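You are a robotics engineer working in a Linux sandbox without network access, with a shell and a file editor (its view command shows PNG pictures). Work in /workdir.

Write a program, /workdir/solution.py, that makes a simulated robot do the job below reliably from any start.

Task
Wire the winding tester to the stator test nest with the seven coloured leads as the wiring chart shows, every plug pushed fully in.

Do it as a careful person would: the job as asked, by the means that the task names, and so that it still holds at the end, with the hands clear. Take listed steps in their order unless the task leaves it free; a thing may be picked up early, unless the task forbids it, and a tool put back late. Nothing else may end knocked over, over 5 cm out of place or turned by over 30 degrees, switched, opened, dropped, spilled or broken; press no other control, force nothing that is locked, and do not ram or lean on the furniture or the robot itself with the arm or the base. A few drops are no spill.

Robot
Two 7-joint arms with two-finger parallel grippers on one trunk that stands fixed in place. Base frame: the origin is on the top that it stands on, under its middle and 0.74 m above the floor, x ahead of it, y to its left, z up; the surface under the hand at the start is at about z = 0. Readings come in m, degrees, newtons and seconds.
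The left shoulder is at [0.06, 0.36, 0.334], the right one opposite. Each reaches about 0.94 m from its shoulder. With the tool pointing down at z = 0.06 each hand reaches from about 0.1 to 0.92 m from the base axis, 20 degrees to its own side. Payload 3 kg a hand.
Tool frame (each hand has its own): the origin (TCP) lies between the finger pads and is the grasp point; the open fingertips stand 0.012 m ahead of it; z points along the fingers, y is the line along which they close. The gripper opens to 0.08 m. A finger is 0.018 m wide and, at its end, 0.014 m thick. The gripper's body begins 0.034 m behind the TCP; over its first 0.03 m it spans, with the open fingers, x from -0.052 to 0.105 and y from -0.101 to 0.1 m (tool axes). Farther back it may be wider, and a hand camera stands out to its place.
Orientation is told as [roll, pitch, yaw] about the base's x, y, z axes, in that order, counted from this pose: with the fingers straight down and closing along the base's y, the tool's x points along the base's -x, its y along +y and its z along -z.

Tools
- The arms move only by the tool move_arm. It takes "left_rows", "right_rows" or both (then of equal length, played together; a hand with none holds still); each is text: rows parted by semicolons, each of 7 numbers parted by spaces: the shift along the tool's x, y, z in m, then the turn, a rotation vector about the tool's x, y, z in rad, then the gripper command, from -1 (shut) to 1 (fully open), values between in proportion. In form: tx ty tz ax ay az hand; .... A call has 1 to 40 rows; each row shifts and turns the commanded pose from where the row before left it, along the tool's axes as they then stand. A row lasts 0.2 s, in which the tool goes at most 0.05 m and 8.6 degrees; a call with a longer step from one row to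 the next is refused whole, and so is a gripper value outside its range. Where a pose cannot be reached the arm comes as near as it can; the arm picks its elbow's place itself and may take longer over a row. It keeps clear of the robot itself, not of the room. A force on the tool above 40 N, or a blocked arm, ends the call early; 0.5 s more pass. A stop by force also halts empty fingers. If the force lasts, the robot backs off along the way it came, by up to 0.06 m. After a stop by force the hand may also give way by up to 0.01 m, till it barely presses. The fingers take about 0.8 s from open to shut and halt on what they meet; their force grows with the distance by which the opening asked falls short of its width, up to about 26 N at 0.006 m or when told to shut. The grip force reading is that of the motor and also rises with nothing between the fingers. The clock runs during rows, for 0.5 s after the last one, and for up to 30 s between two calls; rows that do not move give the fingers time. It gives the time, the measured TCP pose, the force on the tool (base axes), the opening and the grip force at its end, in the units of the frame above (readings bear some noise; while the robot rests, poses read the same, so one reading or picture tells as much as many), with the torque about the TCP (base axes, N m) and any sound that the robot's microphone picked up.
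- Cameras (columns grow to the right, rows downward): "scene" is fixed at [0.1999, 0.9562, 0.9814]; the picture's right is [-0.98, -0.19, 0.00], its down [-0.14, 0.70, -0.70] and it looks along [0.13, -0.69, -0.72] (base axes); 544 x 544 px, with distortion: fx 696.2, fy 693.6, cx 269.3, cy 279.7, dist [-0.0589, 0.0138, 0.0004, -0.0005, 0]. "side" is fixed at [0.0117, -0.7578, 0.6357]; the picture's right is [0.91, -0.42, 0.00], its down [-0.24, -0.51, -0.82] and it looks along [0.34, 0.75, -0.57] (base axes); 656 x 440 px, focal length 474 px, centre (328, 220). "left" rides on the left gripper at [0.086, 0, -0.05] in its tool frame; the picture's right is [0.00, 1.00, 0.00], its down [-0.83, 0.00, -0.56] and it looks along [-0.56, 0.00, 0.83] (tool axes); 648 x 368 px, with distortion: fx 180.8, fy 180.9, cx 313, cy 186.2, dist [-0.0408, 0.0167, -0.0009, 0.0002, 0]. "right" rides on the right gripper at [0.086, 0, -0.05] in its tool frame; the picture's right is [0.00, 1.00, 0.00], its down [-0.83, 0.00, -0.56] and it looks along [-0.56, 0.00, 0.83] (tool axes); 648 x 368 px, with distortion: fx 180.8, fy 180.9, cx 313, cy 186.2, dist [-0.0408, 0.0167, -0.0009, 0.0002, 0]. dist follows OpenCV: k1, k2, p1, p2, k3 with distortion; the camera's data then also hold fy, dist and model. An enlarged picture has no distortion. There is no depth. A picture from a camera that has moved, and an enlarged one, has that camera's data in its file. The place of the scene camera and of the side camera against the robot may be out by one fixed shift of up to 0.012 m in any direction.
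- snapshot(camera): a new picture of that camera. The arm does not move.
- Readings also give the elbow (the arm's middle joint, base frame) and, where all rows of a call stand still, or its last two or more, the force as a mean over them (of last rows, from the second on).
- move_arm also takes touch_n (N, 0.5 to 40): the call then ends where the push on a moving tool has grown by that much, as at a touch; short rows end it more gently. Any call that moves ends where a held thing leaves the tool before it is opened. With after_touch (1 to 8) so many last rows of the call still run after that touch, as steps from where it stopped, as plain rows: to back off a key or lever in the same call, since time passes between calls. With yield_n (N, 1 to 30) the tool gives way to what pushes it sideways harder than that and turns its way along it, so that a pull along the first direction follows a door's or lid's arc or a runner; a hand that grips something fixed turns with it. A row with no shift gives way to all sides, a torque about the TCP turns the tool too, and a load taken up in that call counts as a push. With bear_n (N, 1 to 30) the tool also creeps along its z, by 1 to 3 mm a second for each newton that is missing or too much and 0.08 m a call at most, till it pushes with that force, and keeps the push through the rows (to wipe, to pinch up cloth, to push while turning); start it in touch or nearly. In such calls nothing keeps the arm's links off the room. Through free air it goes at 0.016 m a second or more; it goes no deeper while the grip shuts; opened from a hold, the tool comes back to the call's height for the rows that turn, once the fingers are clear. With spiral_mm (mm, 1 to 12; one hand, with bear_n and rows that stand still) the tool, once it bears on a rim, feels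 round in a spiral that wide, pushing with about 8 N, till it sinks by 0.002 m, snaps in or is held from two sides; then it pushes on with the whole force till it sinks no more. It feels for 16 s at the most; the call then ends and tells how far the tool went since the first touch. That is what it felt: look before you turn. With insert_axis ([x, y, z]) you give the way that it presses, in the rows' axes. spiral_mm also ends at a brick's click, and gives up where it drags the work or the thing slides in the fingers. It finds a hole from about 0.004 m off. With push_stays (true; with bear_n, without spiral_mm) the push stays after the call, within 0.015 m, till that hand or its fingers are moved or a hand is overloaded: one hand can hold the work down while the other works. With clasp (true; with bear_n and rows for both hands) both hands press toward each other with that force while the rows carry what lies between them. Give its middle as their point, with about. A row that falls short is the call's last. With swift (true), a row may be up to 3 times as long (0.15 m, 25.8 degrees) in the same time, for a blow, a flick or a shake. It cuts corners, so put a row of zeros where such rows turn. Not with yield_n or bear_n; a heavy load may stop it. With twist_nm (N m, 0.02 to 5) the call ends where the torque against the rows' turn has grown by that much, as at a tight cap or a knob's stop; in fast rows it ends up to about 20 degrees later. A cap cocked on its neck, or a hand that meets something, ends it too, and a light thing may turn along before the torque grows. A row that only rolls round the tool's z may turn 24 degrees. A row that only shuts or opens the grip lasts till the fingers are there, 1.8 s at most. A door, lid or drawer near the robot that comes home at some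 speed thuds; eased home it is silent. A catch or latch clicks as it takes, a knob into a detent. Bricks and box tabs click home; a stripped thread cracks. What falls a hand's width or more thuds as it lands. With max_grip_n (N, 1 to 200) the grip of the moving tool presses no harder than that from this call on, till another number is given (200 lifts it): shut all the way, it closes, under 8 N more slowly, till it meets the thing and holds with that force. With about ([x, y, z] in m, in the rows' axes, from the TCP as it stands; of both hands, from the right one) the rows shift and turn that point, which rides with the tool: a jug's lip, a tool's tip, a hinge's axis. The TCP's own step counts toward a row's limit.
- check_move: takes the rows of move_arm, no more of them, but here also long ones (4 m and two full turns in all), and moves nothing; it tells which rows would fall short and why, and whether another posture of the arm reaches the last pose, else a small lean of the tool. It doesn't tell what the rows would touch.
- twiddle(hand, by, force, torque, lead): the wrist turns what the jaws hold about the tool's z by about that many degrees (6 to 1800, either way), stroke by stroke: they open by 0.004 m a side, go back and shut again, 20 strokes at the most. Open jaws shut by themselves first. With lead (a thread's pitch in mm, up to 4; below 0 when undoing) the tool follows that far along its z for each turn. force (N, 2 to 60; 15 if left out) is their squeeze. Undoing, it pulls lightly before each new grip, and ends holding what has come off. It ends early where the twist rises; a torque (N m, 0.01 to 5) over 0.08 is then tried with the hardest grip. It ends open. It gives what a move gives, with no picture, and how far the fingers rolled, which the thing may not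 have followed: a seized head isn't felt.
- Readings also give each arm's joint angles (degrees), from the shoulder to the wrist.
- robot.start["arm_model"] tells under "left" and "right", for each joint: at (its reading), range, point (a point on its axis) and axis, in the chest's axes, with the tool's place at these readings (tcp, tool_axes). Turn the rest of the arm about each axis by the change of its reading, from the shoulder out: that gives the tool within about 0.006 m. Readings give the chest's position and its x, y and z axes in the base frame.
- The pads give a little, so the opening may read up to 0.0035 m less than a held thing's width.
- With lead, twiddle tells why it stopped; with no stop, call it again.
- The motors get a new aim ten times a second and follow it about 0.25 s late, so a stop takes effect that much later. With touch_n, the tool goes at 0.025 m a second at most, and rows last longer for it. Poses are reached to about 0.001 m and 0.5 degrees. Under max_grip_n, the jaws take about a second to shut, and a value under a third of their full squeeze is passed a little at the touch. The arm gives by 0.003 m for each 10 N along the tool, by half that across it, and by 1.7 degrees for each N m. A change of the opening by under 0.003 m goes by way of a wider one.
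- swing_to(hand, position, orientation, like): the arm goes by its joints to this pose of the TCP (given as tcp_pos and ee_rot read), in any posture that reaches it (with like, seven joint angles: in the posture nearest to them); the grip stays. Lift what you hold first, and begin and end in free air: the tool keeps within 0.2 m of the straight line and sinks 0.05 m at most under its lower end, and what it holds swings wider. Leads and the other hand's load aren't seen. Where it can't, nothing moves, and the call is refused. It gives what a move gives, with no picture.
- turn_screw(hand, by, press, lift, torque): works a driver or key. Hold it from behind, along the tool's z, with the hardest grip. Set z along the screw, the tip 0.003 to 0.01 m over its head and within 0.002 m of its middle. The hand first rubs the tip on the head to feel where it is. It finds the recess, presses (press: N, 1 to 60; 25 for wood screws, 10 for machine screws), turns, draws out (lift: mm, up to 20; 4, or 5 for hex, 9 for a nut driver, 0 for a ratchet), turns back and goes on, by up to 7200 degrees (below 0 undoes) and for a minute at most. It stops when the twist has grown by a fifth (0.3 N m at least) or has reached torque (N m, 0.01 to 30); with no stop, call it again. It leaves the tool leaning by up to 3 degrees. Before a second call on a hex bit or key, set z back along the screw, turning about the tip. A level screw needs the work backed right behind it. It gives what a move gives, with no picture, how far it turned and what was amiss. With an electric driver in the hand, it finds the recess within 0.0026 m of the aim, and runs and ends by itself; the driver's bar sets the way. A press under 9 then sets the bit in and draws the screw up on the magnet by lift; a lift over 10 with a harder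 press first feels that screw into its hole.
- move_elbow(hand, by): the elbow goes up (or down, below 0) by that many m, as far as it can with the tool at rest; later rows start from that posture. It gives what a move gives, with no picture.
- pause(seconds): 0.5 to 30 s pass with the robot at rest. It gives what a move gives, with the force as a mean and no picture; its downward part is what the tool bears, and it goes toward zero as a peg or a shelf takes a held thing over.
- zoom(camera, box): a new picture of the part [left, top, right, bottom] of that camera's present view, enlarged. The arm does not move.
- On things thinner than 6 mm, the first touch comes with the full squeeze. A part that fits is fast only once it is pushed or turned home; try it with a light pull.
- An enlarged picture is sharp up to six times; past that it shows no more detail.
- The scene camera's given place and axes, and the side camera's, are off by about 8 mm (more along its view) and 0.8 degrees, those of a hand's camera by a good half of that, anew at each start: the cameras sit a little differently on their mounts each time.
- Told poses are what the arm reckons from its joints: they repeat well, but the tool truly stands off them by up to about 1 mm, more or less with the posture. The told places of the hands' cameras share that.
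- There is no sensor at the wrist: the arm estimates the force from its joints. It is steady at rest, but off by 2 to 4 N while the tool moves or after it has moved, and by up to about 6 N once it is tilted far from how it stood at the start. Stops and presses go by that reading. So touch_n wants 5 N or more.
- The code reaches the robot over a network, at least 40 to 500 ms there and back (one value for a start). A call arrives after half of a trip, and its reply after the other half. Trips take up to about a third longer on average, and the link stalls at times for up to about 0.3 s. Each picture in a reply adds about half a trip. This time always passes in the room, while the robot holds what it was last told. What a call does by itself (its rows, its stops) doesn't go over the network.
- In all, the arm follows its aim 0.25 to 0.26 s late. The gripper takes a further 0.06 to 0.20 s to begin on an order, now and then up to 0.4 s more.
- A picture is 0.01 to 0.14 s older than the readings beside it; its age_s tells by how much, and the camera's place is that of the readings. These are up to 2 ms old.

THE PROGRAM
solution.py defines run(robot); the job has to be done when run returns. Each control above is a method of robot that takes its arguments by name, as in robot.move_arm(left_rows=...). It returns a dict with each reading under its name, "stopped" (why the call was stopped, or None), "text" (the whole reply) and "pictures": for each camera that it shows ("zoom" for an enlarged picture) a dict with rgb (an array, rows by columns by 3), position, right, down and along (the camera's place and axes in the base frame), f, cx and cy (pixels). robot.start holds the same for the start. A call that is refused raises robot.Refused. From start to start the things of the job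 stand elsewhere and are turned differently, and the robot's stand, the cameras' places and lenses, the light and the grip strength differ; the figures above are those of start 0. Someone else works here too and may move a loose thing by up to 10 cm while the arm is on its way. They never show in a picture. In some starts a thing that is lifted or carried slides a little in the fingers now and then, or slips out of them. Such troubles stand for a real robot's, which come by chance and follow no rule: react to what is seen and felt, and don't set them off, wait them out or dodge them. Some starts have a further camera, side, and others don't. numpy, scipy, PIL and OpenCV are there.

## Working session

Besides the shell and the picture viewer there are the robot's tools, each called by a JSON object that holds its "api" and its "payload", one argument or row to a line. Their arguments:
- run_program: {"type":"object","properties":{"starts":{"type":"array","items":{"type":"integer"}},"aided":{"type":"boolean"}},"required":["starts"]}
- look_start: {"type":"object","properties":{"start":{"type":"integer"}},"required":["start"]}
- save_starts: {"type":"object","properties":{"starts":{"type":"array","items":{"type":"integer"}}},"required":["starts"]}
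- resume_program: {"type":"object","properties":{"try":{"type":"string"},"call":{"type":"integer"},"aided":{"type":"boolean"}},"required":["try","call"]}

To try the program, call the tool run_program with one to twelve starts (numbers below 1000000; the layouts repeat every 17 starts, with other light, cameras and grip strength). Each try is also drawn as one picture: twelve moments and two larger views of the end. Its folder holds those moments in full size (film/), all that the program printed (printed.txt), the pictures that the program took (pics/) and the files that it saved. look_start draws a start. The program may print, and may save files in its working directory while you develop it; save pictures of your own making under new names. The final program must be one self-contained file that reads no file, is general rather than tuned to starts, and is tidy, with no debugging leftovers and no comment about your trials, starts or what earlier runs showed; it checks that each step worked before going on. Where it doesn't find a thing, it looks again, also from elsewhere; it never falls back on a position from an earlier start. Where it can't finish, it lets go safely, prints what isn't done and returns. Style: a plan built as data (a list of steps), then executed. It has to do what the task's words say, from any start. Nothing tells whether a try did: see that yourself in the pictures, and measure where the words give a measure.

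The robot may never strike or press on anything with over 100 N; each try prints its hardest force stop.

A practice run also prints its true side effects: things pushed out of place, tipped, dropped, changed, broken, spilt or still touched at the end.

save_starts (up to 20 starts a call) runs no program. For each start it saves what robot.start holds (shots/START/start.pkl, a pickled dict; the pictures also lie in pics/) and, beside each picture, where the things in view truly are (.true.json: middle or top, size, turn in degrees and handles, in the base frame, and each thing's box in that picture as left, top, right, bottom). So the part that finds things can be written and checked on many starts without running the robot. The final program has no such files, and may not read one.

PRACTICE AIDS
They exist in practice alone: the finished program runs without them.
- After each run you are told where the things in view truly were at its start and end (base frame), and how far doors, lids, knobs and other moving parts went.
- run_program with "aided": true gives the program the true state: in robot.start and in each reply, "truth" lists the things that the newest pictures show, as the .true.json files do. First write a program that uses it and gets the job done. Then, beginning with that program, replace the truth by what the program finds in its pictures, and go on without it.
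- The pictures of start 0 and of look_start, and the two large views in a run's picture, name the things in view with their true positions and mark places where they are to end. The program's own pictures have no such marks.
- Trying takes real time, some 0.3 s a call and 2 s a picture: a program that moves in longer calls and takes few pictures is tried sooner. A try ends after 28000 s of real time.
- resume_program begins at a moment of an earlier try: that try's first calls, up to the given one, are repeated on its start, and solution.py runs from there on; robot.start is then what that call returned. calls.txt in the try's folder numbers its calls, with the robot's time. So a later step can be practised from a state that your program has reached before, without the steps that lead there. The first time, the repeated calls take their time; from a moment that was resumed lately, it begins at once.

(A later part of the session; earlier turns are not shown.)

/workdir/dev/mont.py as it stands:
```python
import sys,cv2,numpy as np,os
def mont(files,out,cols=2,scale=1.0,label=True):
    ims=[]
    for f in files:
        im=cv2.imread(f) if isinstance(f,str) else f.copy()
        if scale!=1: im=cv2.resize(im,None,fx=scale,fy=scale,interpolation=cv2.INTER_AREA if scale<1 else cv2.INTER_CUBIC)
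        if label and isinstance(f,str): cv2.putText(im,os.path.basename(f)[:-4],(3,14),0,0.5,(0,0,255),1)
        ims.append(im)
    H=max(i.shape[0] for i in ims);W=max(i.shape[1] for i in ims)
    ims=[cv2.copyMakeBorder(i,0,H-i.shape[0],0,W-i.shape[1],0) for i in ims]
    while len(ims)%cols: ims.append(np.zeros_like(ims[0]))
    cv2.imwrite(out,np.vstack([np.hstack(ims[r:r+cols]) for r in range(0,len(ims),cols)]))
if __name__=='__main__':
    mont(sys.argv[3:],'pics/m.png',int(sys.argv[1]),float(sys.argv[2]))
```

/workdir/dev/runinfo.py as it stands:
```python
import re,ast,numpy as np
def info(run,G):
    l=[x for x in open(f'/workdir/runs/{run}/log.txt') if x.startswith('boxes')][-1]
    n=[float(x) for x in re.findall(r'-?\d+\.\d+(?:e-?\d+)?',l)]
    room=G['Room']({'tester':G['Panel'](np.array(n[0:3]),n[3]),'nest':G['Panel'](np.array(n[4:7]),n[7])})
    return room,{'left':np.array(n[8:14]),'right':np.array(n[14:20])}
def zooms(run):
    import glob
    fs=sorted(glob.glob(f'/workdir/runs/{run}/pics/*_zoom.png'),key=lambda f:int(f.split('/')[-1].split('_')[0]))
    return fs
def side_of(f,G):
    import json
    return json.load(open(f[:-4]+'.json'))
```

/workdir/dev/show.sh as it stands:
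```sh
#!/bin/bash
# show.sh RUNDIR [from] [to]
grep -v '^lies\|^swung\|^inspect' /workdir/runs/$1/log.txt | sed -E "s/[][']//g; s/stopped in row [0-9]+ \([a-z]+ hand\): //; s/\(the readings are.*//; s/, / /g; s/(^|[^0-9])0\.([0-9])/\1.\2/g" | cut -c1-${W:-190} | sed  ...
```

View /workdir/pics/m.png

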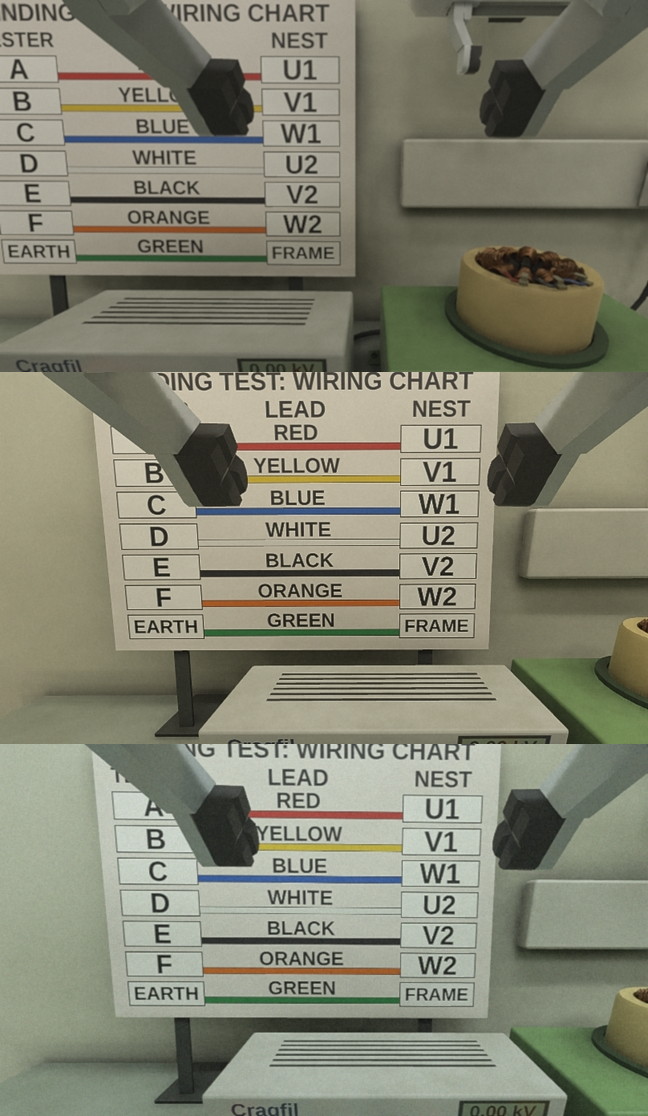

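```bash
cd /workdir; for s in 56 39; do echo "== $s"; grep -E '^(==|LIMIT|short|elbow|unhook|TROUBLE|spiral|press|swing refused)' runs/019_start$s/log.txt | sed -E "s/[][']//g; s/stopped in row [0-9]+ \([a-z]+ hand\): //; s/\(the readings are.*//; s/, / /g; s/(^|[^0-9])0\.([0-9])/\1.\2/g" | cut -c1-200 ; done
```

```text
== 56
== spread green 64.9 Plug(.3449 -.5998 y-96.9 s.99) Plug(.4137 -.0319 y88.3 s.98) 1 map_002.jpg
== spread orange 107.8 Plug(.3569 .1713 y77.3 s1.00) Plug(.4032 -.3879 y-68.9 s.99) 1 map_004.jpg
== spread orange 147.7 Plug(.3351 .2632 y77.2 s1.00) Plug(.2026 -.2944 y-102.1 s.98) 1 map_006.jpg
== spread orange 179.5 Plug(.3391 .262 y84.2 s.99) Plug(.141 -.2647 y-125.1 s.98) 1 map_009.jpg
== spread yellow 211.0 Plug(.2859 .1793 y106.5 s1.00) Plug(.4322 -.3711 y-67.8 s.94) 1 map_012.jpg
== spread blue 251.0 Plug(.2822 .0837 y101.5 s1.00) Plug(.3796 -.4799 y-75.7 s1.00) 1 map_014.jpg
== spread blue 282.3 Plug(.2931 .0089 y97.7 s1.00) Plug(.3406 -.5599 y-90.3 s.99) 1 map_016.jpg
== spread blue 310.7 Plug(.1632 -.0189 y123.0 s1.00) Plug(.3434 -.5423 y-89.1 s.99) 1 map_018.jpg
== spread black 337.8 Plug(.2087 .1207 y102.3 s1.00) Plug(.3104 -.441 y-80.3 s.94) 1 map_020.jpg
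== spread black 378.4 Plug(.2113 .1484 y90.6 s.97) Plug(.2805 -.4132 y-75.9 s.88) 1 map_022.jpg
== spread white 420.4 Plug(.2867 -.0882 y91.3 s.99) Plug(.1364 -.6251 y-128.3 s.98) 2 map_024.jpg
== spread white 451.9 Plug(.1948 -.6755 y-113.4 s.99) Plug(.2851 -.1165 y89.2 s.99) 1 map_026.jpg
== spread yellow 509.4 Plug(.2872 .225 y94.9 s.99) Plug(.3085 -.3458 y-100.5 s.96) 1 map_029.jpg
== spread white 542.6 Plug(.2113 -.4207 y107.6 s.97) Plug(.2904 -.7859 y174.6 s.97) 1 map_032.jpg
== green 579.8 Plug(.3462 -.6345 y-71.2 s.99) 66 Plug(.2557 -.0734 y99.3 s.76) 66 map_035.jpg
TROUBLE the fingers did not close on the green plug alone
== green 613.1 Plug(.3483 -.6334 y-70.5 s.99) 66 Plug(.2566 -.0662 y96.9 s.52) 66 map_037.jpg
TROUBLE the fingers did not close on the green plug alone
== green 646.8 Plug(.3522 -.6324 y-69.7 s.99) 66 Plug(.2571 -.0695 y96.6 s.70) 66 map_039.jpg
== green 679.6 Plug(.34 -.5768 y-69.6 s1.00) 66 Plug(.3093 -.0229 y67.1 s1.00) 66 map_042.jpg
TROUBLE the fingers did not close on the green plug alone
== green 716.8 Plug(.3366 -.5796 y-61.6 s.99) 66 Plug(.3082 -.0238 y69.3 s.98) 66 map_044.jpg
== green 748.5 Plug(.216 .1083 y127.8 s.99) 66 Plug(.3213 -.4384 y-72.5 s.79) 66 map_047.jpg
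short 2 Pose(.4235 -.158 .1774 y.2 p-11.9 r.2) Pose(.4588 -.157 .19 y.0 p12.0 r.0) 24.9 12.3 11.0 126.5 163.1 -32.7 -131.3 .186 -.2839 .6248 .6 .6 -.3 None
elbow 24.9 12.3 11.1 126.5 163.2 -32.7 -131.2 .1861 -.2839 .6262
short 1 Pose(.4233 -.1573 .1777 y.2 p-11.9 r.2) Pose(.4588 -.157 .19 y.0 p12.0 r.0) 24.9 12.3 11.1 126.5 163.2 -32.7 -131.2 .1861 -.2839 .6262 .9 .1 .0 None
elbow 24.9 12.3 11.1 126.5 163.2 -32.7 -131.2 .1861 -.2839 .6262
short 0 Pose(.4244 -.1575 .1766 y.2 p-11.4 r.4) Pose(.4588 -.157 .19 y.0 p12.0 r.0) 24.2 12.7 11.3 126.1 164.0 -32.9 -132.4 .189 -.2839 .625 .3 .1 .1 None
TROUBLE the right arm stopped: out of reach
== green 798.3 Plug(.3235 -.4423 y-66.2 s.83) 66 map_049.jpg
== green 835.8 Plug(.2336 -.4259 y-168.3 s1.00) 66 map_052.jpg
== green 889.7 Plug(.189 .0649 y144.0 s1.00) 60 map_055.jpg
swing refused
== orange 952.6 Plug(.3891 .2364 y68.2 s.99) 66 Plug(.2231 -.2475 y-51.9 s.97) 66 map_057.jpg
== orange 992.7 Plug(.2565 -.1326 y174.5 s1.00) 66 Plug(.4102 .2437 y55.4 s.99) 66 map_060.jpg
== orange 1038.2 Plug(.2197 .0775 y86.6 s1.00) 66 Plug(.4123 .2464 y48.7 s.99) 66 map_062.jpg
== orange 1076.5 Plug(.3358 .1079 y82.3 s.97) 66 map_064.jpg
== yellow 1128.3 Plug(.4425 .0266 y74.4 s.94) 65 Plug(.2627 -.1524 y12.9 s.47) 28 map_066.jpg
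== yellow 1168.6 Plug(.4398 .0294 y91.2 s.99) 66 Plug(.0948 -.2756 y-110.5 s.83) 66 map_069.jpg
== yellow 1206.0 Plug(.4401 .0299 y91.8 s.99) 66 Plug(.11 -.2836 y-91.6 s.91) 66 map_072.jpg
== yellow 1244.1 Plug(.4395 .0293 y92.3 s.99) 66 Plug(.1783 -.2105 y-72.4 s.97) 66 map_075.jpg
spiral -.0036 .001 .0017 stopped in row 2 (le None
== yellow 1296.5 Plug(.4426 .0437 y73.8 s.92) 66 map_077.jpg
== yellow 1342.8 Plug(.3696 .112 y61.6 s.99) 66 map_080.jpg
== yellow 1374.5 Plug(.3145 .156 y82.0 s1.00) 66 map_082.jpg
== blue 1421.2 Plug(.2175 -.2997 y-98.4 s.99) 66 Plug(.2756 -.5156 y-96.2 s.86) 66 map_084.jpg
== blue 1462.2 Plug(.3996 -.6264 y-71.4 s.98) 66 Plug(.15 -.2927 y-138.3 s.98) 66 map_086.jpg
press orange nest .0006
== blue 1521.9 Plug(.1539 -.2968 y-149.1 s1.00) 66 map_088.jpg
== blue 1562.4 Plug(.2522 -.393 y-93.4 s1.00) 66 map_091.jpg
== blue 1609.4 Plug(.187 -.1453 y-179.7 s1.00) 18 map_094.jpg
== blue 1646.5 Plug(.2094 -.0568 y135.6 s1.00) 18 map_096.jpg
spiral -.0042 .0007 .0036 stopped in row 2 (ri None
LIMIT release_pressing leave_plug plug_in connect Pose(.437 -.0299 .0552 y.2 p-16.0 r-.5) .3 .9 1.3
== black 1702.7 Plug(.3252 -.4893 y-92.9 s1.00) 66 Plug(.1847 .0474 y76.3 s.92) 66 map_098.jpg
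== black 1736.6 Plug(.335 -.5866 y-94.3 s.99) 66 Plug(.2132 -.0457 y72.8 s.91) 66 map_100.jpg
== black 1780.5 Plug(.2142 -.0486 y73.7 s.97) 66 map_102.jpg
== black 1811.2 Plug(.1459 -.072 y109.9 s.80) 66 map_104.jpg
spiral .0009 .0012 -.0007 stopped in row 2 (le snap
== white 1867.1 Plug(.2444 -.2535 y135.4 s1.00) 66 Plug(.2105 -.5757 y159.2 s.93) 66 map_106.jpg
== white 1925.9 Plug(.2437 -.2537 y135.5 s1.00) 66 Plug(.249 -.6581 y-160.4 s.99) 66 map_109.jpg
== white 1962.4 Plug(.244 -.254 y134.8 s1.00) 66 Plug(.1667 -.6507 y-166.2 s.98) 66 map_112.jpg
== white 1998.6 Plug(.2442 -.254 y134.7 s1.00) 66 Plug(.3329 -.6455 y-149.0 s.99) 66 map_114.jpg
== white 2030.5 Plug(.3946 -.6835 y-127.2 s.99) 66 Plug(.2434 -.2532 y134.6 s.99) 66 map_116.jpg
== white 2071.9 Plug(.2421 -.2543 y138.4 s1.00) 37 map_118.jpg
press white tester .0045
== red 2139.2 Plug(.1182 .2036 y102.4 s1.00) 66 Plug(.1323 -.3135 y-125.1 s.83) 66 map_120.jpg
== red 2179.0 Plug(.1298 -.3132 y-122.2 s.53) 66 map_122.jpg
== red 2213.9 Plug(.1672 -.3053 y-119.5 s.99) 66 map_125.jpg
== red 2249.9 Plug(.1421 -.2475 y-135.0 s.97) 66 map_128.jpg
press white nest .012
press white nest .0087
press white nest .0067
TROUBLE the white plug does not go fully into socket U2
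press white nest .0151
press white nest .0017
press white nest .01
TROUBLE the white plug does not go fully into socket U2
press white nest .0015
press white nest .009
== 39
== spread green 65.4 Plug(.4143 -.0323 y88.3 s.99) Plug(.3456 -.5979 y-96.9 s.98) 1 map_002.jpg
== spread orange 107.1 Plug(.358 .1684 y75.6 s1.00) Plug(.4045 -.3872 y-69.0 s.99) 1 map_004.jpg
== spread orange 148.5 Plug(.3382 .2636 y74.1 s.99) Plug(.1989 -.2831 y-89.1 s.98) 1 map_006.jpg
== spread orange 191.4 Plug(.343 .2649 y60.9 s.99) Plug(.1507 -.269 y-119.8 s.98) 1 map_008.jpg
== spread yellow 233.2 Plug(.2875 .1786 y103.6 s.99) Plug(.4327 -.3696 y-67.3 s.94) 1 map_010.jpg
== spread blue 265.4 Plug(.2781 .0827 y97.7 s1.00) Plug(.3825 -.4739 y-68.3 s.98) 1 map_013.jpg
== spread black 297.6 Plug(.2095 .1212 y102.2 s1.00) Plug(.3113 -.4388 y-78.5 s.89) 1 map_016.jpg
== spread black 332.8 Plug(.1965 .1184 y107.9 s1.00) Plug(.405 -.1075 y71.4 s.99) 1 map_019.jpg
== spread white 365.6 Plug(.2305 -.024 y84.5 s.99) Plug(.1832 -.582 y-83.5 s.91) 1 map_022.jpg
== spread blue 412.6 Plug(.3413 -.5645 y-95.2 s.99) 0 map_024.jpg
== spread blue 459.3 Plug(.2858 -.6957 y-92.4 s.98) Plug(.3004 -.1257 y90.0 s.98) 1 map_027.jpg
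== spread white 492.7 Plug(.3877 -.2673 y-87.8 s.99) Plug(.1784 .2461 y107.3 s.99) 1 map_030.jpg
== green 529.3 Plug(.1974 -.0864 y100.5 s.99) 66 Plug(.3402 -.6367 y-86.6 s.98) 66 map_033.jpg
short 2 Pose(.3418 -.5489 .0877 y-66.2 p-11.7 r.0) Pose(.4026 -.3405 .088 y-.0 p-16.0 r.0) 31.6 5.1 -73.4 167.9 -50.3 .1 75.1 .1449 -.4 .6471 -1.3 -.1 .1 he robots body); the commanded pose is now the
TROUBLE the right arm stopped: the arm was blocked (arm near the robots body); the commanded pose is now the measured one
== green 564.6 Plug(.1987 -.0945 y99.3 s.99) 66 Plug(.3672 -.6219 y-45.4 s.96) 66 map_035.jpg
spiral -.0059 .0006 .0029 stopped in row 2 (ri None
press green nest .0051
== green 627.2 Plug(.1982 -.0943 y100.0 s1.00) 66 map_037.jpg
== green 675.6  map_040.jpg
TROUBLE the green lead is not in view
unhook right Pose(.3907 -.315 .1396 y131.2 p.2 r-.2)
== green 694.6 Plug(.3194 -.2863 y67.0 s.99) 66 map_041.jpg
== green 740.5 Plug(.3248 .1099 y86.8 s1.00) 66 map_043.jpg
== orange 794.9 Plug(.2754 .2144 y50.7 s.99) 66 Plug(.2534 -.3357 y-83.5 s.88) 66 map_045.jpg
== orange 830.0 Plug(.2749 .2201 y55.3 s.99) 66 Plug(.3622 -.2786 y-35.0 s.97) 66 map_048.jpg
== orange 862.3 Plug(.2736 .2245 y63.8 s1.00) 66 Plug(.3888 -.1111 y28.7 s.98) 66 map_050.jpg
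== orange 906.0 Plug(.2707 .2304 y70.1 s.99) 66 Plug(.2692 .1117 y117.8 s.91) 66 map_053.jpg
== orange 948.9 Plug(.2194 .1038 y142.1 s1.00) 66 Plug(.228 .1686 y50.3 s.99) 66 map_056.jpg
spiral -.0025 .0001 -.0045 stopped in row 2 (ri None
press green nest .0023
== orange 1021.3 Plug(.2252 .0061 y67.9 s.99) 66 map_058.jpg
== orange 1052.6 Plug(.2417 -.0175 y63.6 s1.00) 66 map_060.jpg
short 2 Pose(.4225 -.1248 .1767 y-.3 p-13.2 r.5) Pose(.4582 -.1244 .19 y-.0 p12.0 r.0) 36.0 14.2 3.9 123.7 163.3 -32.8 -126.7 .1839 -.2629 .6199 -.9 -.6 -2.5 None
elbow 36.0 14.2 3.9 123.7 163.3 -32.8 -126.7 .1839 -.2629 .6199
short 1 Pose(.4226 -.1248 .1768 y-.3 p-13.2 r.5) Pose(.4582 -.1244 .19 y-.0 p12.0 r.0) 36.0 14.2 3.9 123.7 163.3 -32.8 -126.7 .1839 -.2629 .6199 -.9 -.6 -2.5 None
elbow 36.0 14.2 3.9 123.7 163.3 -32.8 -126.7 .1839 -.2629 .6199
short 0 Pose(.4233 -.1261 .1758 y-.4 p-12.7 r1.1) Pose(.4582 -.1244 .19 y-.0 p12.0 r.0) 34.8 14.3 4.3 123.6 164.5 -32.5 -128.4 .186 -.2651 .62 -1.6 -1.2 -1.3 None
TROUBLE the right arm stopped: out of reach
== yellow 1106.5 Plug(.3084 .3582 y90.5 s.99) 66 Plug(.2956 -.2134 y-96.4 s.89) 66 map_062.jpg
== yellow 1147.5 Plug(.2984 -.2133 y-92.2 s.90) 66 map_064.jpg
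short 2 Pose(.2187 -.1597 .0831 y-112.0 p.0 r.0) Pose(.1942 -.1629 .088 y-110.5 p.0 r.0) 63.2 24.0 9.1 128.3 -7.8 28.2 -33.5 .1399 .1728 .59 3.5 .9 -1.0 ose now lies on the rows line as far along as t
short 1 Pose(.2157 -.1601 .0838 y-111.5 p-.1 r-.2) Pose(.1942 -.1629 .088 y-110.5 p.0 r.0) 63.3 23.8 9.4 128.4 -7.6 28.4 -32.9 .1388 .1729 .59 5.5 .3 -2.4 ose now lies on the rows line as far along as
short 0 Pose(.2137 -.1598 .0837 y-110.8 p.0 r.0) Pose(.1942 -.1629 .088 y-110.5 p.0 r.0) 63.6 23.7 9.3 128.5 -8.0 28.2 -31.7 .1381 .1731 .59 6.7 -.3 -3.5 ose now lies on the rows line as far along as 
TROUBLE the left arm stopped: the force on the tool changed by as much as was asked; the commanded pose now lies on the rows line as far along as the tool got
TROUBLE the left arm stopped: stopped (left hand): the force on the tool passed its limit at 57 N 
unhook left Pose(.2128 -.1597 .138 y-110.8 p.0 r-.4)
== yellow 1213.9 Plug(.2508 -.2435 y-73.7 s.81) 66 map_067.jpg
== yellow 1260.4 Plug(.2611 -.0034 y-40.7 s.94) 66 map_070.jpg
TROUBLE the yellow plug slipped in the fingers
== yellow 1309.8 Plug(.2585 -.0143 y-44.6 s.99) 66 map_072.jpg
== blue 1370.0 Plug(.278 -.4786 y-101.3 s.99) 66 Plug(.2905 -.256 y-116.6 s.83) 66 map_074.jpg
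== blue 1410.0 Plug(.3646 -.6418 y-82.8 s.98) 59 Plug(.2848 -.256 y-121.8 s.84) 66 map_076.jpg
press orange nest .0026
== blue 1467.8 Plug(.2848 -.2561 y-123.1 s.85) 47 map_078.jpg
== blue 1505.1 Plug(.2189 -.3088 y-134.1 s.99) 66 map_080.jpg
spiral -.006 .0003 .0023 stopped in row 2 (le None
press blue tester .0072
== black 1580.0 Plug(.2054 -.0576 y121.1 s.96) 66 map_082.jpg
== black 1633.7 None 61 map_084.jpg
== black 1683.9 Plug(.2301 -.0816 y118.2 s.94) 34 map_087.jpg
spiral -.0068 -.0008 .0044 stopped in row 2 (ri None
press black nest .0051
== white 1775.2 Plug(.4259 -.0004 y76.1 s.89) 66 Plug(.3017 -.0321 y71.4 s.89) 66 map_090.jpg
== white 1815.5 Plug(.4399 -.0554 y51.4 s.99) 66 Plug(.2934 .0976 y58.3 s.99) 66 map_093.jpg
== white 1859.3 Plug(.1204 -.0014 y-142.1 s1.00) 66 map_096.jpg
== white 1902.9 None 61 map_098.jpg
== white 1942.5 None 61 map_101.jpg
== white 1991.5 Plug(.2023 -.0995 y-106.9 s.99) 66 map_104.jpg
== white 2032.1 Plug(.1901 .0135 y-135.4 s.98) 66 map_106.jpg
== red 2102.0 Plug(.1047 .2283 y93.6 s1.00) 66 map_108.jpg
== red 2143.3 None 61 map_110.jpg
== red 2180.4 Plug(.2342 -.28 y-50.4 s.99) 66 map_113.jpg
== red 2215.8 Plug(.1924 -.2261 y-52.0 s.97) 66 map_116.jpg
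== red 2246.5 Plug(.1938 -.1361 y-42.6 s.99) 66 map_118.jpg
== red 2274.3 Plug(.2328 -.0988 y-46.5 s1.00) 66 map_120.jpg
== orange 2338.6 Plug(.3834 -.2849 y-57.0 s.78) 25 map_122.jpg
TROUBLE the fingers missed the orange lead
LIMIT move grip shed let_go Pose(.2551 -.2028 .0123 y-104.9 p.4 r.0) -1.2 2.8 11.5
LIMIT move rise let_go execute Pose(.296 -.1996 .2002 y-104.7 p.5 r3.5) 6.9 -.9 -6.0
TROUBLE the left arm stopped: stopped (left hand): the force on the tool passed its limit at 54 N 
unhook left Pose(.2636 -.2019 .1361 y-105.0 p.3 r1.0)
short 2 Pose(.3292 -.1583 .2209 y-83.0 p1.4 r6.9) Pose(.2636 -.2019 .1361 y-105.0 p.3 r1.0) 53.1 13.6 11.3 118.7 -13.1 47.8 -10.2 .1391 .228 .6218 2.7 -3.2 -2.0 None
elbow 53.1 13.6 11.3 118.7 -13.1 47.8 -10.2 .1391 .228 .6218
== orange 2399.9 Plug(.4189 -.252 y-53.7 s.96) 45 map_125.jpg
TROUBLE the fingers came down on something
== orange 2425.3 Plug(.4161 -.2491 y-51.1 s.99) 27 map_128.jpg
short 2 Pose(.2833 -.2211 .1069 y-140.3 p.8 r-.4) Pose(.3086 -.3344 .205 y-188.7 p.0 r.0) 49.9 32.7 20.0 110.1 -17.5 40.8 -59.7 .1899 .1611 .558 4.0 3.9 -1.7 ose now lies on the rows line as far along
short 1 Pose(.2936 -.2325 .1171 y-146.9 p1.5 r-.9) Pose(.3086 -.3344 .205 y-188.7 p.0 r.0) 49.1 34.0 21.1 106.1 -18.7 44.5 -66.2 .1951 .159 .553 5.2 5.2 -2.0 ose now lies on the rows line as far along
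short 0 Pose(.3031 -.2406 .1251 y-152.4 p2.3 r-1.7) Pose(.3086 -.3344 .205 y-188.7 p.0 r.0) 48.6 35.3 21.9 102.5 -19.8 48.0 -71.6 .1991 .156 .5479 4.4 6.9 -3.0 ose now lies on the rows line as far alo
TROUBLE the left arm stopped: the force on the tool changed by as much as was asked; the commanded pose now lies on the rows line as far along as the tool got
== orange 2479.5 Plug(.4163 -.2168 y-32.0 s.88) 26 map_131.jpg
== orange 2544.0 Plug(.3732 -.1732 y-8.7 s.71) 66 map_134.jpg
== orange 2581.7 Plug(.2252 -.0797 y68.4 s.99) 64 map_137.jpg
== orange 2616.9 Plug(.2127 -.0292 y83.2 s1.00) 64 map_140.jpg
== orange 2659.3 Plug(.2479 -.0327 y64.4 s.98) 63 map_143.jpg
```

```bash
cd /workdir; W=170 dev/show.sh 019_start56 1 2000 | tail -75
```

```text
gaps tester {yellow: .4 blue: .4 white: 4.9 black: .4 orange: .6}
press white tester .0045
push False .0032 .0007 -.0008 -20.7 9.9 1.5 snap .0124
release .4359 -.0615 .0552 None None .018
gaps tester {yellow: .4 blue: .7 white: -.5 black: .5 orange: .8}
== red 2139.2 Plug(.1182 .2036 y102.4 s1.00) 66 Plug(.1323 -.3135 y-125.1 s.83) 66 map_120.jpg
hover Plug(.1182 .2036 y102.4 s1.00) Plug(.121 .2057 y101.6 s1.00)  close_121.jpg
grip .012 -.0001 -.0003 -.0004 1.4 1.0 1.4 64.7 35.0 11.4 132.7 -30.5 -1.4 2.3
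route right Pose(.1263 .1797 .088 y101.6 p-16.0 r.0) Pose(.2584 .0347 .088 y.0 p-16.0 r.0)
held  .012 -.2 .2 .1 2163.1
push True .0008 .0006 -.001 -1.2 .7 .5 snap .012
release .428 .0355 .0571 None None .019
gaps tester {red: -.7 yellow: -1.2 blue: -.9}
== red 2179.0 Plug(.1298 -.3132 y-122.2 s.53) 66 map_122.jpg
shift left Pose(.1698 -.2464 .0152 y-116.2 p-16.0 r.0) .078 0 0 False
cable -.001 .0125 .6961
cable grip .0032 -.0002 .0002 -.0006
lay .041 .1929 -.2614 .0 -106.0 Pose(.2039 -.223 .093 y-106.0 p.0 r.0) Pose(.2101 -.2014 .059 y-106.0 p.0 r.0)
shed .03 0 .2101 -.2011 .14
== red 2213.9 Plug(.1672 -.3053 y-119.5 s.99) 66 map_125.jpg
shift left Pose(.1978 -.2514 .0132 y-116.5 p.0 r.0) .062 0 0 False
cable -.0025 .0035 .7173
cable grip .0032 -.0005 .0003 -.001
lay .059 .1689 -.2414 .0 -106.4 Pose(.1802 -.2031 .088 y-106.4 p.0 r.0) Pose(.1829 -.1939 .051 y-106.4 p.0 r.0)
shed .03 0 .1826 -.1931 .1404
== red 2249.9 Plug(.1421 -.2475 y-135.0 s.97) 66 map_128.jpg
hover Plug(.1421 -.2475 y-135.0 s.97) Plug(.1375 -.2507 y-134.2 s1.00)  close_129.jpg
grip .012 .0006 -.0006 -.0008 .9 2.4 .2 61.1 39.9 18.0 119.5 8.8 14.0 -68.5
route left Pose(.3189 -.2314 .088 y-134.2 p-16.0 r.0) Pose(.3189 -.2452 .088 y.2 p-16.0 r.0)
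held  .0118 .6 -.3 -.9 2286.4
push True .001 .0011 -.0004 -1.3 1.3 -1.7 snap .0118
release .4283 -.2448 .0577 None None .0188
gaps nest {red: -.0 yellow: .2 blue: .2}
gaps tester {red: .7 yellow: .5 blue: .3 white: -.4}
gaps tester {white: .3 black: .7 orange: .8 green: .8}
gaps nest {red: -.1 yellow: -.1 blue: -.0 green: .4}
gaps nest {white: 12.5 black: .5 orange: .5 green: .5}
press white nest .012
push True -.0083 .0003 -.0002 -.5 2.0 1.8 None .012
release .4195 -.4042 .054 None None .019
gaps nest {white: 9.0 black: .5 orange: .3 green: .2}
press white nest .0087
push True -.0064 .0002 .0003 2.8 -.1 .8 None .012
release .4209 -.4046 .0546 None None .019
gaps nest {white: 7.2 black: .6 orange: .6 green: .4}
press white nest .0067
push True -.0057 .0002 .0002 -.6 1.4 1.8 None .012
release .4219 -.4044 .0543 None None .0192
gaps nest {white: 2.8 black: .5 orange: .4 green: .2}
TROUBLE the white plug does not go fully into socket U2
gaps nest {red: -.2 yellow: -.1 blue: -.1 green: .3}
gaps nest {white: 15.4 black: .6 orange: .3 green: .0}
press white nest .0151
push True -.0074 .0002 -.0001 1.9 .2 .1 None .012
release .4199 -.4047 .0539 None None .019
gaps nest {white: 2.1 black: .6 orange: .4 green: .4}
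press white nest .0017
push True -.0013 .0002 .0001 -.3 .3 1.7 None .0122
release .4262 -.4057 .0544 None None .019
gaps nest {white: 10.3 black: .5 orange: .3 green: .3}
press white nest .01
push True -.0071 .0002 -.0002 -1.3 1.0 1.1 None .012
release .4201 -.4049 .0544 None None .019
gaps nest {white: 15.4 black: .7 orange: .3 green: -.1}
TROUBLE the white plug does not go fully into socket U2
gaps nest {red: -.3 yellow: -.2 blue: -.2 green: .2}
gaps nest {white: 1.8 black: .6 orange: .4 green: .4}
press white nest .0015
push True -.0015 -.0001 .0003 -1.9 2.3 2.0 None .0122
release .426 -.4057 .0541 None None .0192
gaps nest {white: 9.4 black: .5 orange: .4 green: .3}
press white nest .009
push True -.0068 .0002 -.0 .4 2.8 1.2 None .012
release .4206 -.4055 .0539 None None .0188
gaps nest {white: .5 black: .2 orange: .5 green: .4}
```

```bash
cd /workdir; W=150 dev/show.sh 019_start15 1 2000 | grep -n -E '^(==|gaps|press|push|release|TROUBLE|held|grip)' | tail -72
```

```text
107:gaps tester {black: -.8 orange: -.9 green: -1.0}
108:== green 617.1 Plug(.2394 -.4414 y-89.9 s1.00) 66 map_029.jpg
114:== green 653.0 Plug(.2798 -.4309 y-78.6 s.99) 66 map_032.jpg
119:== green 686.8 Plug(.2955 -.2421 y-34.7 s.99) 66 map_034.jpg
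125:== green 718.5 Plug(.214 -.2527 y-58.5 s.99) 66 map_037.jpg
131:== green 756.8 Plug(.2347 -.336 y-48.0 s.99) 66 map_040.jpg
136:== green 797.7 Plug(.2304 -.1088 y2.7 s.95) 66 map_042.jpg
138:grip .0119 -.0005 -.0008 -.0 -.2 -.2 -.5 79.0 28.5 -7.0 135.0 -45.5 17.0 119.0
140:held  .0119 -.2 -.3 .1 826.6
141:push True -.0009 -.0 -.0 -.3 .1 .2 snap .0119
142:release .426 -.2403 .0577 None None .0189
143:gaps nest {yellow: .7 blue: .8 orange: .6 green: .9}
144:== red 841.9 Plug(.2271 .2687 y81.9 s1.00) 66 Plug(.1306 -.2968 y-99.4 s.99) 66 map_044.jpg
149:== red 870.6 Plug(.249 .246 y74.8 s1.00) 66 Plug(.1259 -.3032 y-105.7 s.82) 66 map_046.jpg
151:grip .0116 .0006 .0004 .0 .6 -.6 .5 57.6 40.4 10.3 119.1 -36.5 6.3 26.1
153:held  .0116 -.2 -1.2 -1.1 894.1
154:push True .0008 .0009 -.0004 -1.0 2.7 .0 snap .0116
155:release .427 .1359 .0575 None None .0186
156:gaps tester {red: -.5 yellow: -.2 blue: -.1}
157:== red 908.5 Plug(.1322 -.2822 y-104.7 s1.00) 66 map_048.jpg
163:== red 942.5 Plug(.1636 -.2348 y-96.5 s.99) 66 map_051.jpg
165:grip .0119 .0005 .0001 -.0001 .7 .3 -1.3 64.7 37.2 11.2 127.0 -14.9 1.7 -8.3
167:held  .0116 .3 -.9 -1.0 972.9
168:push True .0002 -.0 .0001 -2.1 -.4 -1.5 snap .0116
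169:release .4271 -.1442 .0568 None None .0186
170:gaps nest {red: .5 yellow: .8 blue: .7}
171:== white 986.9 Plug(.1636 -.4358 y-94.3 s.99) 66 Plug(.1861 .134 y81.0 s.97) 66 map_053.jpg
173:grip .0116 -.0006 -.0002 .0004 -.7 1.3 -.8 73.5 29.9 -3.9 143.5 -27.2 -10.0 17.2
175:held  .0116 .0 .6 1.1 1008.3
176:push True -.0004 .0013 .0003 -2.4 1.9 -1.6 snap .0116
177:release .4258 .0399 .0568 None None .0186
178:gaps tester {yellow: -.2 blue: .0 white: -.2 black: 10.1 orange: .2}
179:press black tester .0101
180:push True -.0095 .0012 .0003 -.5 -1.0 -.4 None .0116
181:release .4165 .008 .0546 None None .0186
182:gaps tester {yellow: -.4 blue: -.2 white: -.1 black: -.1 orange: -.8}
183:== white 1036.1 Plug(.1613 -.3844 y-100.4 s.98) 66 map_055.jpg
189:== white 1069.3 Plug(.1849 -.2698 y-82.6 s.97) 66 map_058.jpg
194:== white 1100.4 Plug(.1747 -.164 y-69.6 s.98) 66 map_060.jpg
196:grip .0116 -.0007 .0004 .0004 .2 .0 -.5 80.3 31.9 -9.7 135.9 -49.6 -5.4 54.0
198:held  .0116 -.4 -1.3 .9 1135.3
199:push True -.0008 .0001 .0004 -2.0 .1 -1.0 snap .0116
200:release .4267 -.3044 .0572 None None .0186
201:gaps nest {white: -.3 black: .4 orange: 1.0 green: .7}
202:press orange nest .0006
203:push True -.0003 .0006 -.0006 -.8 1.3 .4 None .0119
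204:release .4268 -.2729 .0534 None None .0189
205:gaps nest {white: .1 black: .6 orange: .0 green: .9}
206:press green nest .0008
207:push True -.001 .001 .0012 -1.9 1.0 .6 None .0119
208:release .4262 -.2394 .0547 None None .0189
209:gaps nest {white: 1.3 black: .6 orange: 2.5 green: .3}
210:press white nest .0007
211:push True -.0005 .0007 -.0001 -2.1 .3 .3 None .0119
212:release .4267 -.3044 .0537 None None .0189
213:gaps nest {white: .3 black: .6 orange: .8 green: .6}
214:gaps tester {red: -.7 yellow: -.6 blue: -.5 white: -.4}
215:gaps tester {white: .0 black: .0 orange: .2 green: .3}
216:gaps nest {red: .7 yellow: .7 blue: .7 green: .6}
217:gaps nest {white: -.6 black: .5 orange: .6 green: 9.7}
218:press green nest .0092
219:push True -.0098 -.0001 -.0005 -1.7 .8 .1 None .0116
220:release .4174 -.2411 .0541 None None .0186
221:gaps nest {white: -.3 black: .6 orange: 3.2 green: 10.9}
222:press orange nest .0026
223:push True -.0019 .0004 .0013 -1.3 1.7 -.6 None .0119
224:release .4253 -.2728 .0546 None None .0186
225:gaps nest {white: 3.3 black: .7 orange: 1.1 green: .7}
226:press white nest .0026
227:push True -.0027 .0006 .0007 -.7 .1 -1.1 None .0119
228:release .4246 -.3044 .0544 None None .0189
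229:gaps nest {white: .6 black: .9 orange: .7 green: .9}
```

```bash
cd /workdir; cat dev/at.py; W=170 dev/show.sh 019_start39 1 2000 | grep -n -E '^(==|gaps|press|push|TROUBLE|held|route)' | sed -n '20,120p'
```

```text
import sys,ast; sys.path.insert(0,'/workdir/dev')
import runinfo
run,t0,t1=sys.argv[1],float(sys.argv[2]),float(sys.argv[3])
calls=[l.split() for l in open(f'/workdir/runs/{run}/calls.txt') if l.split()[3]=='zoom']
fs=runinfo.zooms(run); ls=[ast.literal_eval(l) for l in open(f'/workdir/runs/{run}/looks.txt')]
assert len(fs)==len(calls),(len(fs),len(calls))
for f,l,c in zip(fs,ls,calls):
    if t0<=float(c[1])<=t1 and (len(sys.argv)<5 or l[0] in sys.argv[4:]):
        print(f); print(f.split('/')[-1],'call',c[0],c[1],l[:5],file=sys.stderr)
93:push True -.005 .0004 .0009 -3.5 -.6 -.7 None .0121
95:gaps nest {green: 6.3}
96:press green nest .0051
97:push False .0011 .0006 .0002 -24.2 -.4 4.6 snap .0119
99:gaps nest {green: .2}
100:== green 627.2 Plug(.1982 -.0943 y100.0 s1.00) 66 map_037.jpg
109:== green 675.6  map_040.jpg
110:TROUBLE the green lead is not in view
112:== green 694.6 Plug(.3194 -.2863 y67.0 s.99) 66 map_041.jpg
117:== green 740.5 Plug(.3248 .1099 y86.8 s1.00) 66 map_043.jpg
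120:route right Pose(.3183 .086 .088 y86.8 p-16.0 r.0) Pose(.3182 -.1564 .088 y-.0 p-16.0 r.0)
121:held  .0121 -.6 -1.3 -1.4 778.1
122:push True -.0002 .0003 -.0001 -3.0 -1.1 -1.4 snap .0121
124:gaps tester {green: .5}
125:== orange 794.9 Plug(.2754 .2144 y50.7 s.99) 66 Plug(.2534 -.3357 y-83.5 s.88) 66 map_045.jpg
131:== orange 830.0 Plug(.2749 .2201 y55.3 s.99) 66 Plug(.3622 -.2786 y-35.0 s.97) 66 map_048.jpg
136:== orange 862.3 Plug(.2736 .2245 y63.8 s1.00) 66 Plug(.3888 -.1111 y28.7 s.98) 66 map_050.jpg
142:== orange 906.0 Plug(.2707 .2304 y70.1 s.99) 66 Plug(.2692 .1117 y117.8 s.91) 66 map_053.jpg
148:== orange 948.9 Plug(.2194 .1038 y142.1 s1.00) 66 Plug(.228 .1686 y50.3 s.99) 66 map_056.jpg
151:route right Pose(.2371 .0908 .088 y142.6 p-16.0 r.0) Pose(.3581 -.3725 .088 y-.0 p2.0 r.0)
152:held  .0119 .0 -1.8 -.8 977.3
153:push True -.0122 -.0003 -.0004 -2.9 -.8 -.9 None .0119
155:push True .0015 .0004 -.0019 -.7 .3 -4.8 snap .0119
157:gaps nest {orange: .1 green: 2.4}
158:press green nest .0023
159:push True -.0001 .0004 -.0005 -2.4 .0 -1.5 None .0121
161:gaps nest {orange: .3 green: .4}
162:== orange 1021.3 Plug(.2252 .0061 y67.9 s.99) 66 map_058.jpg
167:== orange 1052.6 Plug(.2417 -.0175 y63.6 s1.00) 66 map_060.jpg
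170:route right Pose(.2313 -.037 .088 y63.3 p-16.0 r.0) Pose(.3182 -.1244 .088 y-.0 p-16.0 r.0)
171:held  .0119 -1.3 -.2 -1.3 1083.7
172:push True .0015 .0008 -.0007 -2.3 .1 -1.5 snap .0119
179:TROUBLE the right arm stopped: out of reach
180:== yellow 1106.5 Plug(.3084 .3582 y90.5 s.99) 66 Plug(.2956 -.2134 y-96.4 s.89) 66 map_062.jpg
183:route right Pose(.2984 .3329 .088 y91.8 p-16.0 r.0) Pose(.2983 .0036 .088 y-.0 p-16.0 r.0)
184:held  .0117 -1.2 .1 -1.0 1132.0
185:push True .001 .0003 -.0007 -2.1 -.5 -1.8 snap .0117
187:gaps tester {yellow: .0}
188:== yellow 1147.5 Plug(.2984 -.2133 y-92.2 s.90) 66 map_064.jpg
196:TROUBLE the left arm stopped: the force on the tool changed by as much as was asked; the commanded pose now lies on the rows line as far along as the tool got
198:TROUBLE the left arm stopped: stopped (left hand): the force on the tool passed its limit at 57 N 
200:== yellow 1213.9 Plug(.2508 -.2435 y-73.7 s.81) 66 map_067.jpg
209:== yellow 1260.4 Plug(.2611 -.0034 y-40.7 s.94) 66 map_070.jpg
212:route left Pose(.243 .012 .088 y-41.3 p-16.0 r.0) Pose(.3181 -.2765 .088 y-.0 p-16.0 r.0)
213:held  .0022 -.6 .2 -1.1 1297.1
214:TROUBLE the yellow plug slipped in the fingers
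216:== yellow 1309.8 Plug(.2585 -.0143 y-44.6 s.99) 66 map_072.jpg
219:route left Pose(.2411 .0027 .088 y-44.1 p-16.0 r.0) Pose(.3181 -.2765 .088 y-.0 p-16.0 r.0)
220:held  .0121 .9 .2 .0 1346.1
221:push True .0016 .0 -.0005 -1.8 1.1 .0 snap .0119
223:gaps nest {yellow: -.0 green: .4}
224:== blue 1370.0 Plug(.278 -.4786 y-101.3 s.99) 66 Plug(.2905 -.256 y-116.6 s.83) 66 map_074.jpg
229:== blue 1410.0 Plug(.3646 -.6418 y-82.8 s.98) 59 Plug(.2848 -.256 y-121.8 s.84) 66 map_076.jpg
232:route right Pose(.358 -.6173 .088 y-83.2 p2.0 r.0) Pose(.3581 -.3085 .088 y-.0 p2.0 r.0)
233:held  .0121 -1.1 -.8 -.7 1437.9
234:push True .0008 .0006 -.0012 -2.5 -.5 -1.0 snap .0121
236:gaps nest {yellow: -.1 blue: -.0 orange: 2.5 green: .1}
237:press orange nest .0026
238:push True -.0001 .0002 -.0004 -2.2 -.3 -1.5 None .0125
240:gaps nest {yellow: .1 blue: .1 orange: .1 green: .2}
241:== blue 1467.8 Plug(.2848 -.2561 y-123.1 s.85) 47 map_078.jpg
248:== blue 1505.1 Plug(.2189 -.3088 y-134.1 s.99) 66 map_080.jpg
251:route left Pose(.2361 -.2943 .088 y-139.5 p-16.0 r.0) Pose(.3182 -.0284 .088 y-.0 p-16.0 r.0)
252:held  .0128 .4 .0 -.2 1541.4
253:push True -.0119 .0 .0011 -2.6 .1 .4 None .0128
255:push True -.0061 .0 .0008 -.9 -.2 -.2 None .0128
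257:gaps tester {yellow: .1 blue: 7.3}
258:press blue tester .0072
259:push True -.0013 -.0003 .0 -.8 3.0 .1 snap .0119
261:gaps tester {yellow: -.2 blue: .6}
262:== black 1580.0 Plug(.2054 -.0576 y121.1 s.96) 66 map_082.jpg
266:route left Pose(.2162 -.0792 .088 y122.6 p-16.0 r.0) Pose(.2582 -.0923 .088 y-.0 p-16.0 r.0)
267:held  .0117 .2 .7 .3 1618.7
268:push True -.0012 .0004 -.0002 -.3 .6 .7 snap .0117
270:gaps tester {blue: .3 black: -.0 orange: None green: .6}
271:== black 1633.7 None 61 map_084.jpg
277:== black 1683.9 Plug(.2301 -.0816 y118.2 s.94) 34 map_087.jpg
281:route right Pose(.3582 -.1006 .088 y122.0 p2.0 r.0) Pose(.3581 -.4365 .088 y-.0 p2.0 r.0)
282:held  .0123 -1.4 .1 -.5 1730.0
283:push True -.0111 -.0002 .0003 -3.5 -.1 .1 None .0123
285:push True -.0055 -.0001 .0024 -1.9 .3 2.5 None .0121
287:gaps nest {black: 5.8 orange: .7}
288:press black nest .0051
289:push True .0023 .0001 .0012 -1.9 -.6 -.3 snap .0121
291:gaps nest {black: .3 orange: .8}
292:== white 1775.2 Plug(.4259 -.0004 y76.1 s.89) 66 Plug(.3017 -.0321 y71.4 s.89) 66 map_090.jpg
298:== white 1815.5 Plug(.4399 -.0554 y51.4 s.99) 66 Plug(.2934 .0976 y58.3 s.99) 66 map_093.jpg
304:== white 1859.3 Plug(.1204 -.0014 y-142.1 s1.00) 66 map_096.jpg
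307:route left Pose(.2583 .0133 .088 y-142.1 p-16.0 r.0) Pose(.2582 -.0603 .088 y-.0 p-16.0 r.0)
308:held  .0123 -.7 1.3 -1.3 1887.6
309:push True -.0006 .0004 .0 -2.7 1.0 .9 snap .0123
311:gaps tester {yellow: -.5 blue: .1 white: -.3 black: -.1}
312:== white 1902.9 None 61 map_098.jpg
318:== white 1942.5 None 61 map_101.jpg
325:== white 1991.5 Plug(.2023 -.0995 y-106.9 s.99) 66 map_104.jpg
331:== white 2032.1 Plug(.1901 .0135 y-135.4 s.98) 66 map_106.jpg
334:route right Pose(.3583 .0312 .088 y-135.8 p2.0 r.0) Pose(.3581 -.4045 .088 y-.0 p2.0 r.0)
335:held  .0117 -1.6 -1.7 -.9 2084.6
336:push True -.0006 .0004 -.0006 -1.2 -1.0 -2.5 snap .0117
338:gaps nest {white: -.2 black: -.1 orange: .5 green: .1}
339:== red 2102.0 Plug(.1047 .2283 y93.6 s1.00) 66 map_108.jpg
```

```bash
cd /workdir; A=$(python3 dev/at.py 019_start56 2290 2500 gaps 2>/tmp/e1 | sed -n '4,9p'); B=$(python3 dev/at.py 019_start15 1008 1036 gaps 2>/tmp/e2| head -2); C=$(python3 dev/at.py 019_start15 1190 1300 gaps 2>/tmp/e3 | tail -4); D=$(python3 dev/at.py 019_start39 1545 1640 gaps 2>/tmp/e4); echo $A $B $C $D | tr ' ' '\n'; python3 dev/mont.py 3 0.8 $A $B $C $D
```

```text
/workdir/runs/019_start56/pics/1271_zoom.png
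/workdir/runs/019_start56/pics/1273_zoom.png
/workdir/runs/019_start56/pics/1283_zoom.png
/workdir/runs/019_start56/pics/1293_zoom.png
/workdir/runs/019_start56/pics/1303_zoom.png
/workdir/runs/019_start56/pics/1307_zoom.png
/workdir/runs/019_start15/pics/627_zoom.png
/workdir/runs/019_start15/pics/637_zoom.png
/workdir/runs/019_start15/pics/748_zoom.png
/workdir/runs/019_start15/pics/759_zoom.png
/workdir/runs/019_start15/pics/769_zoom.png
/workdir/runs/019_start15/pics/779_zoom.png
/workdir/runs/019_start39/pics/872_zoom.png
/workdir/runs/019_start39/pics/882_zoom.png
/workdir/runs/019_start39/pics/910_zoom.png
```

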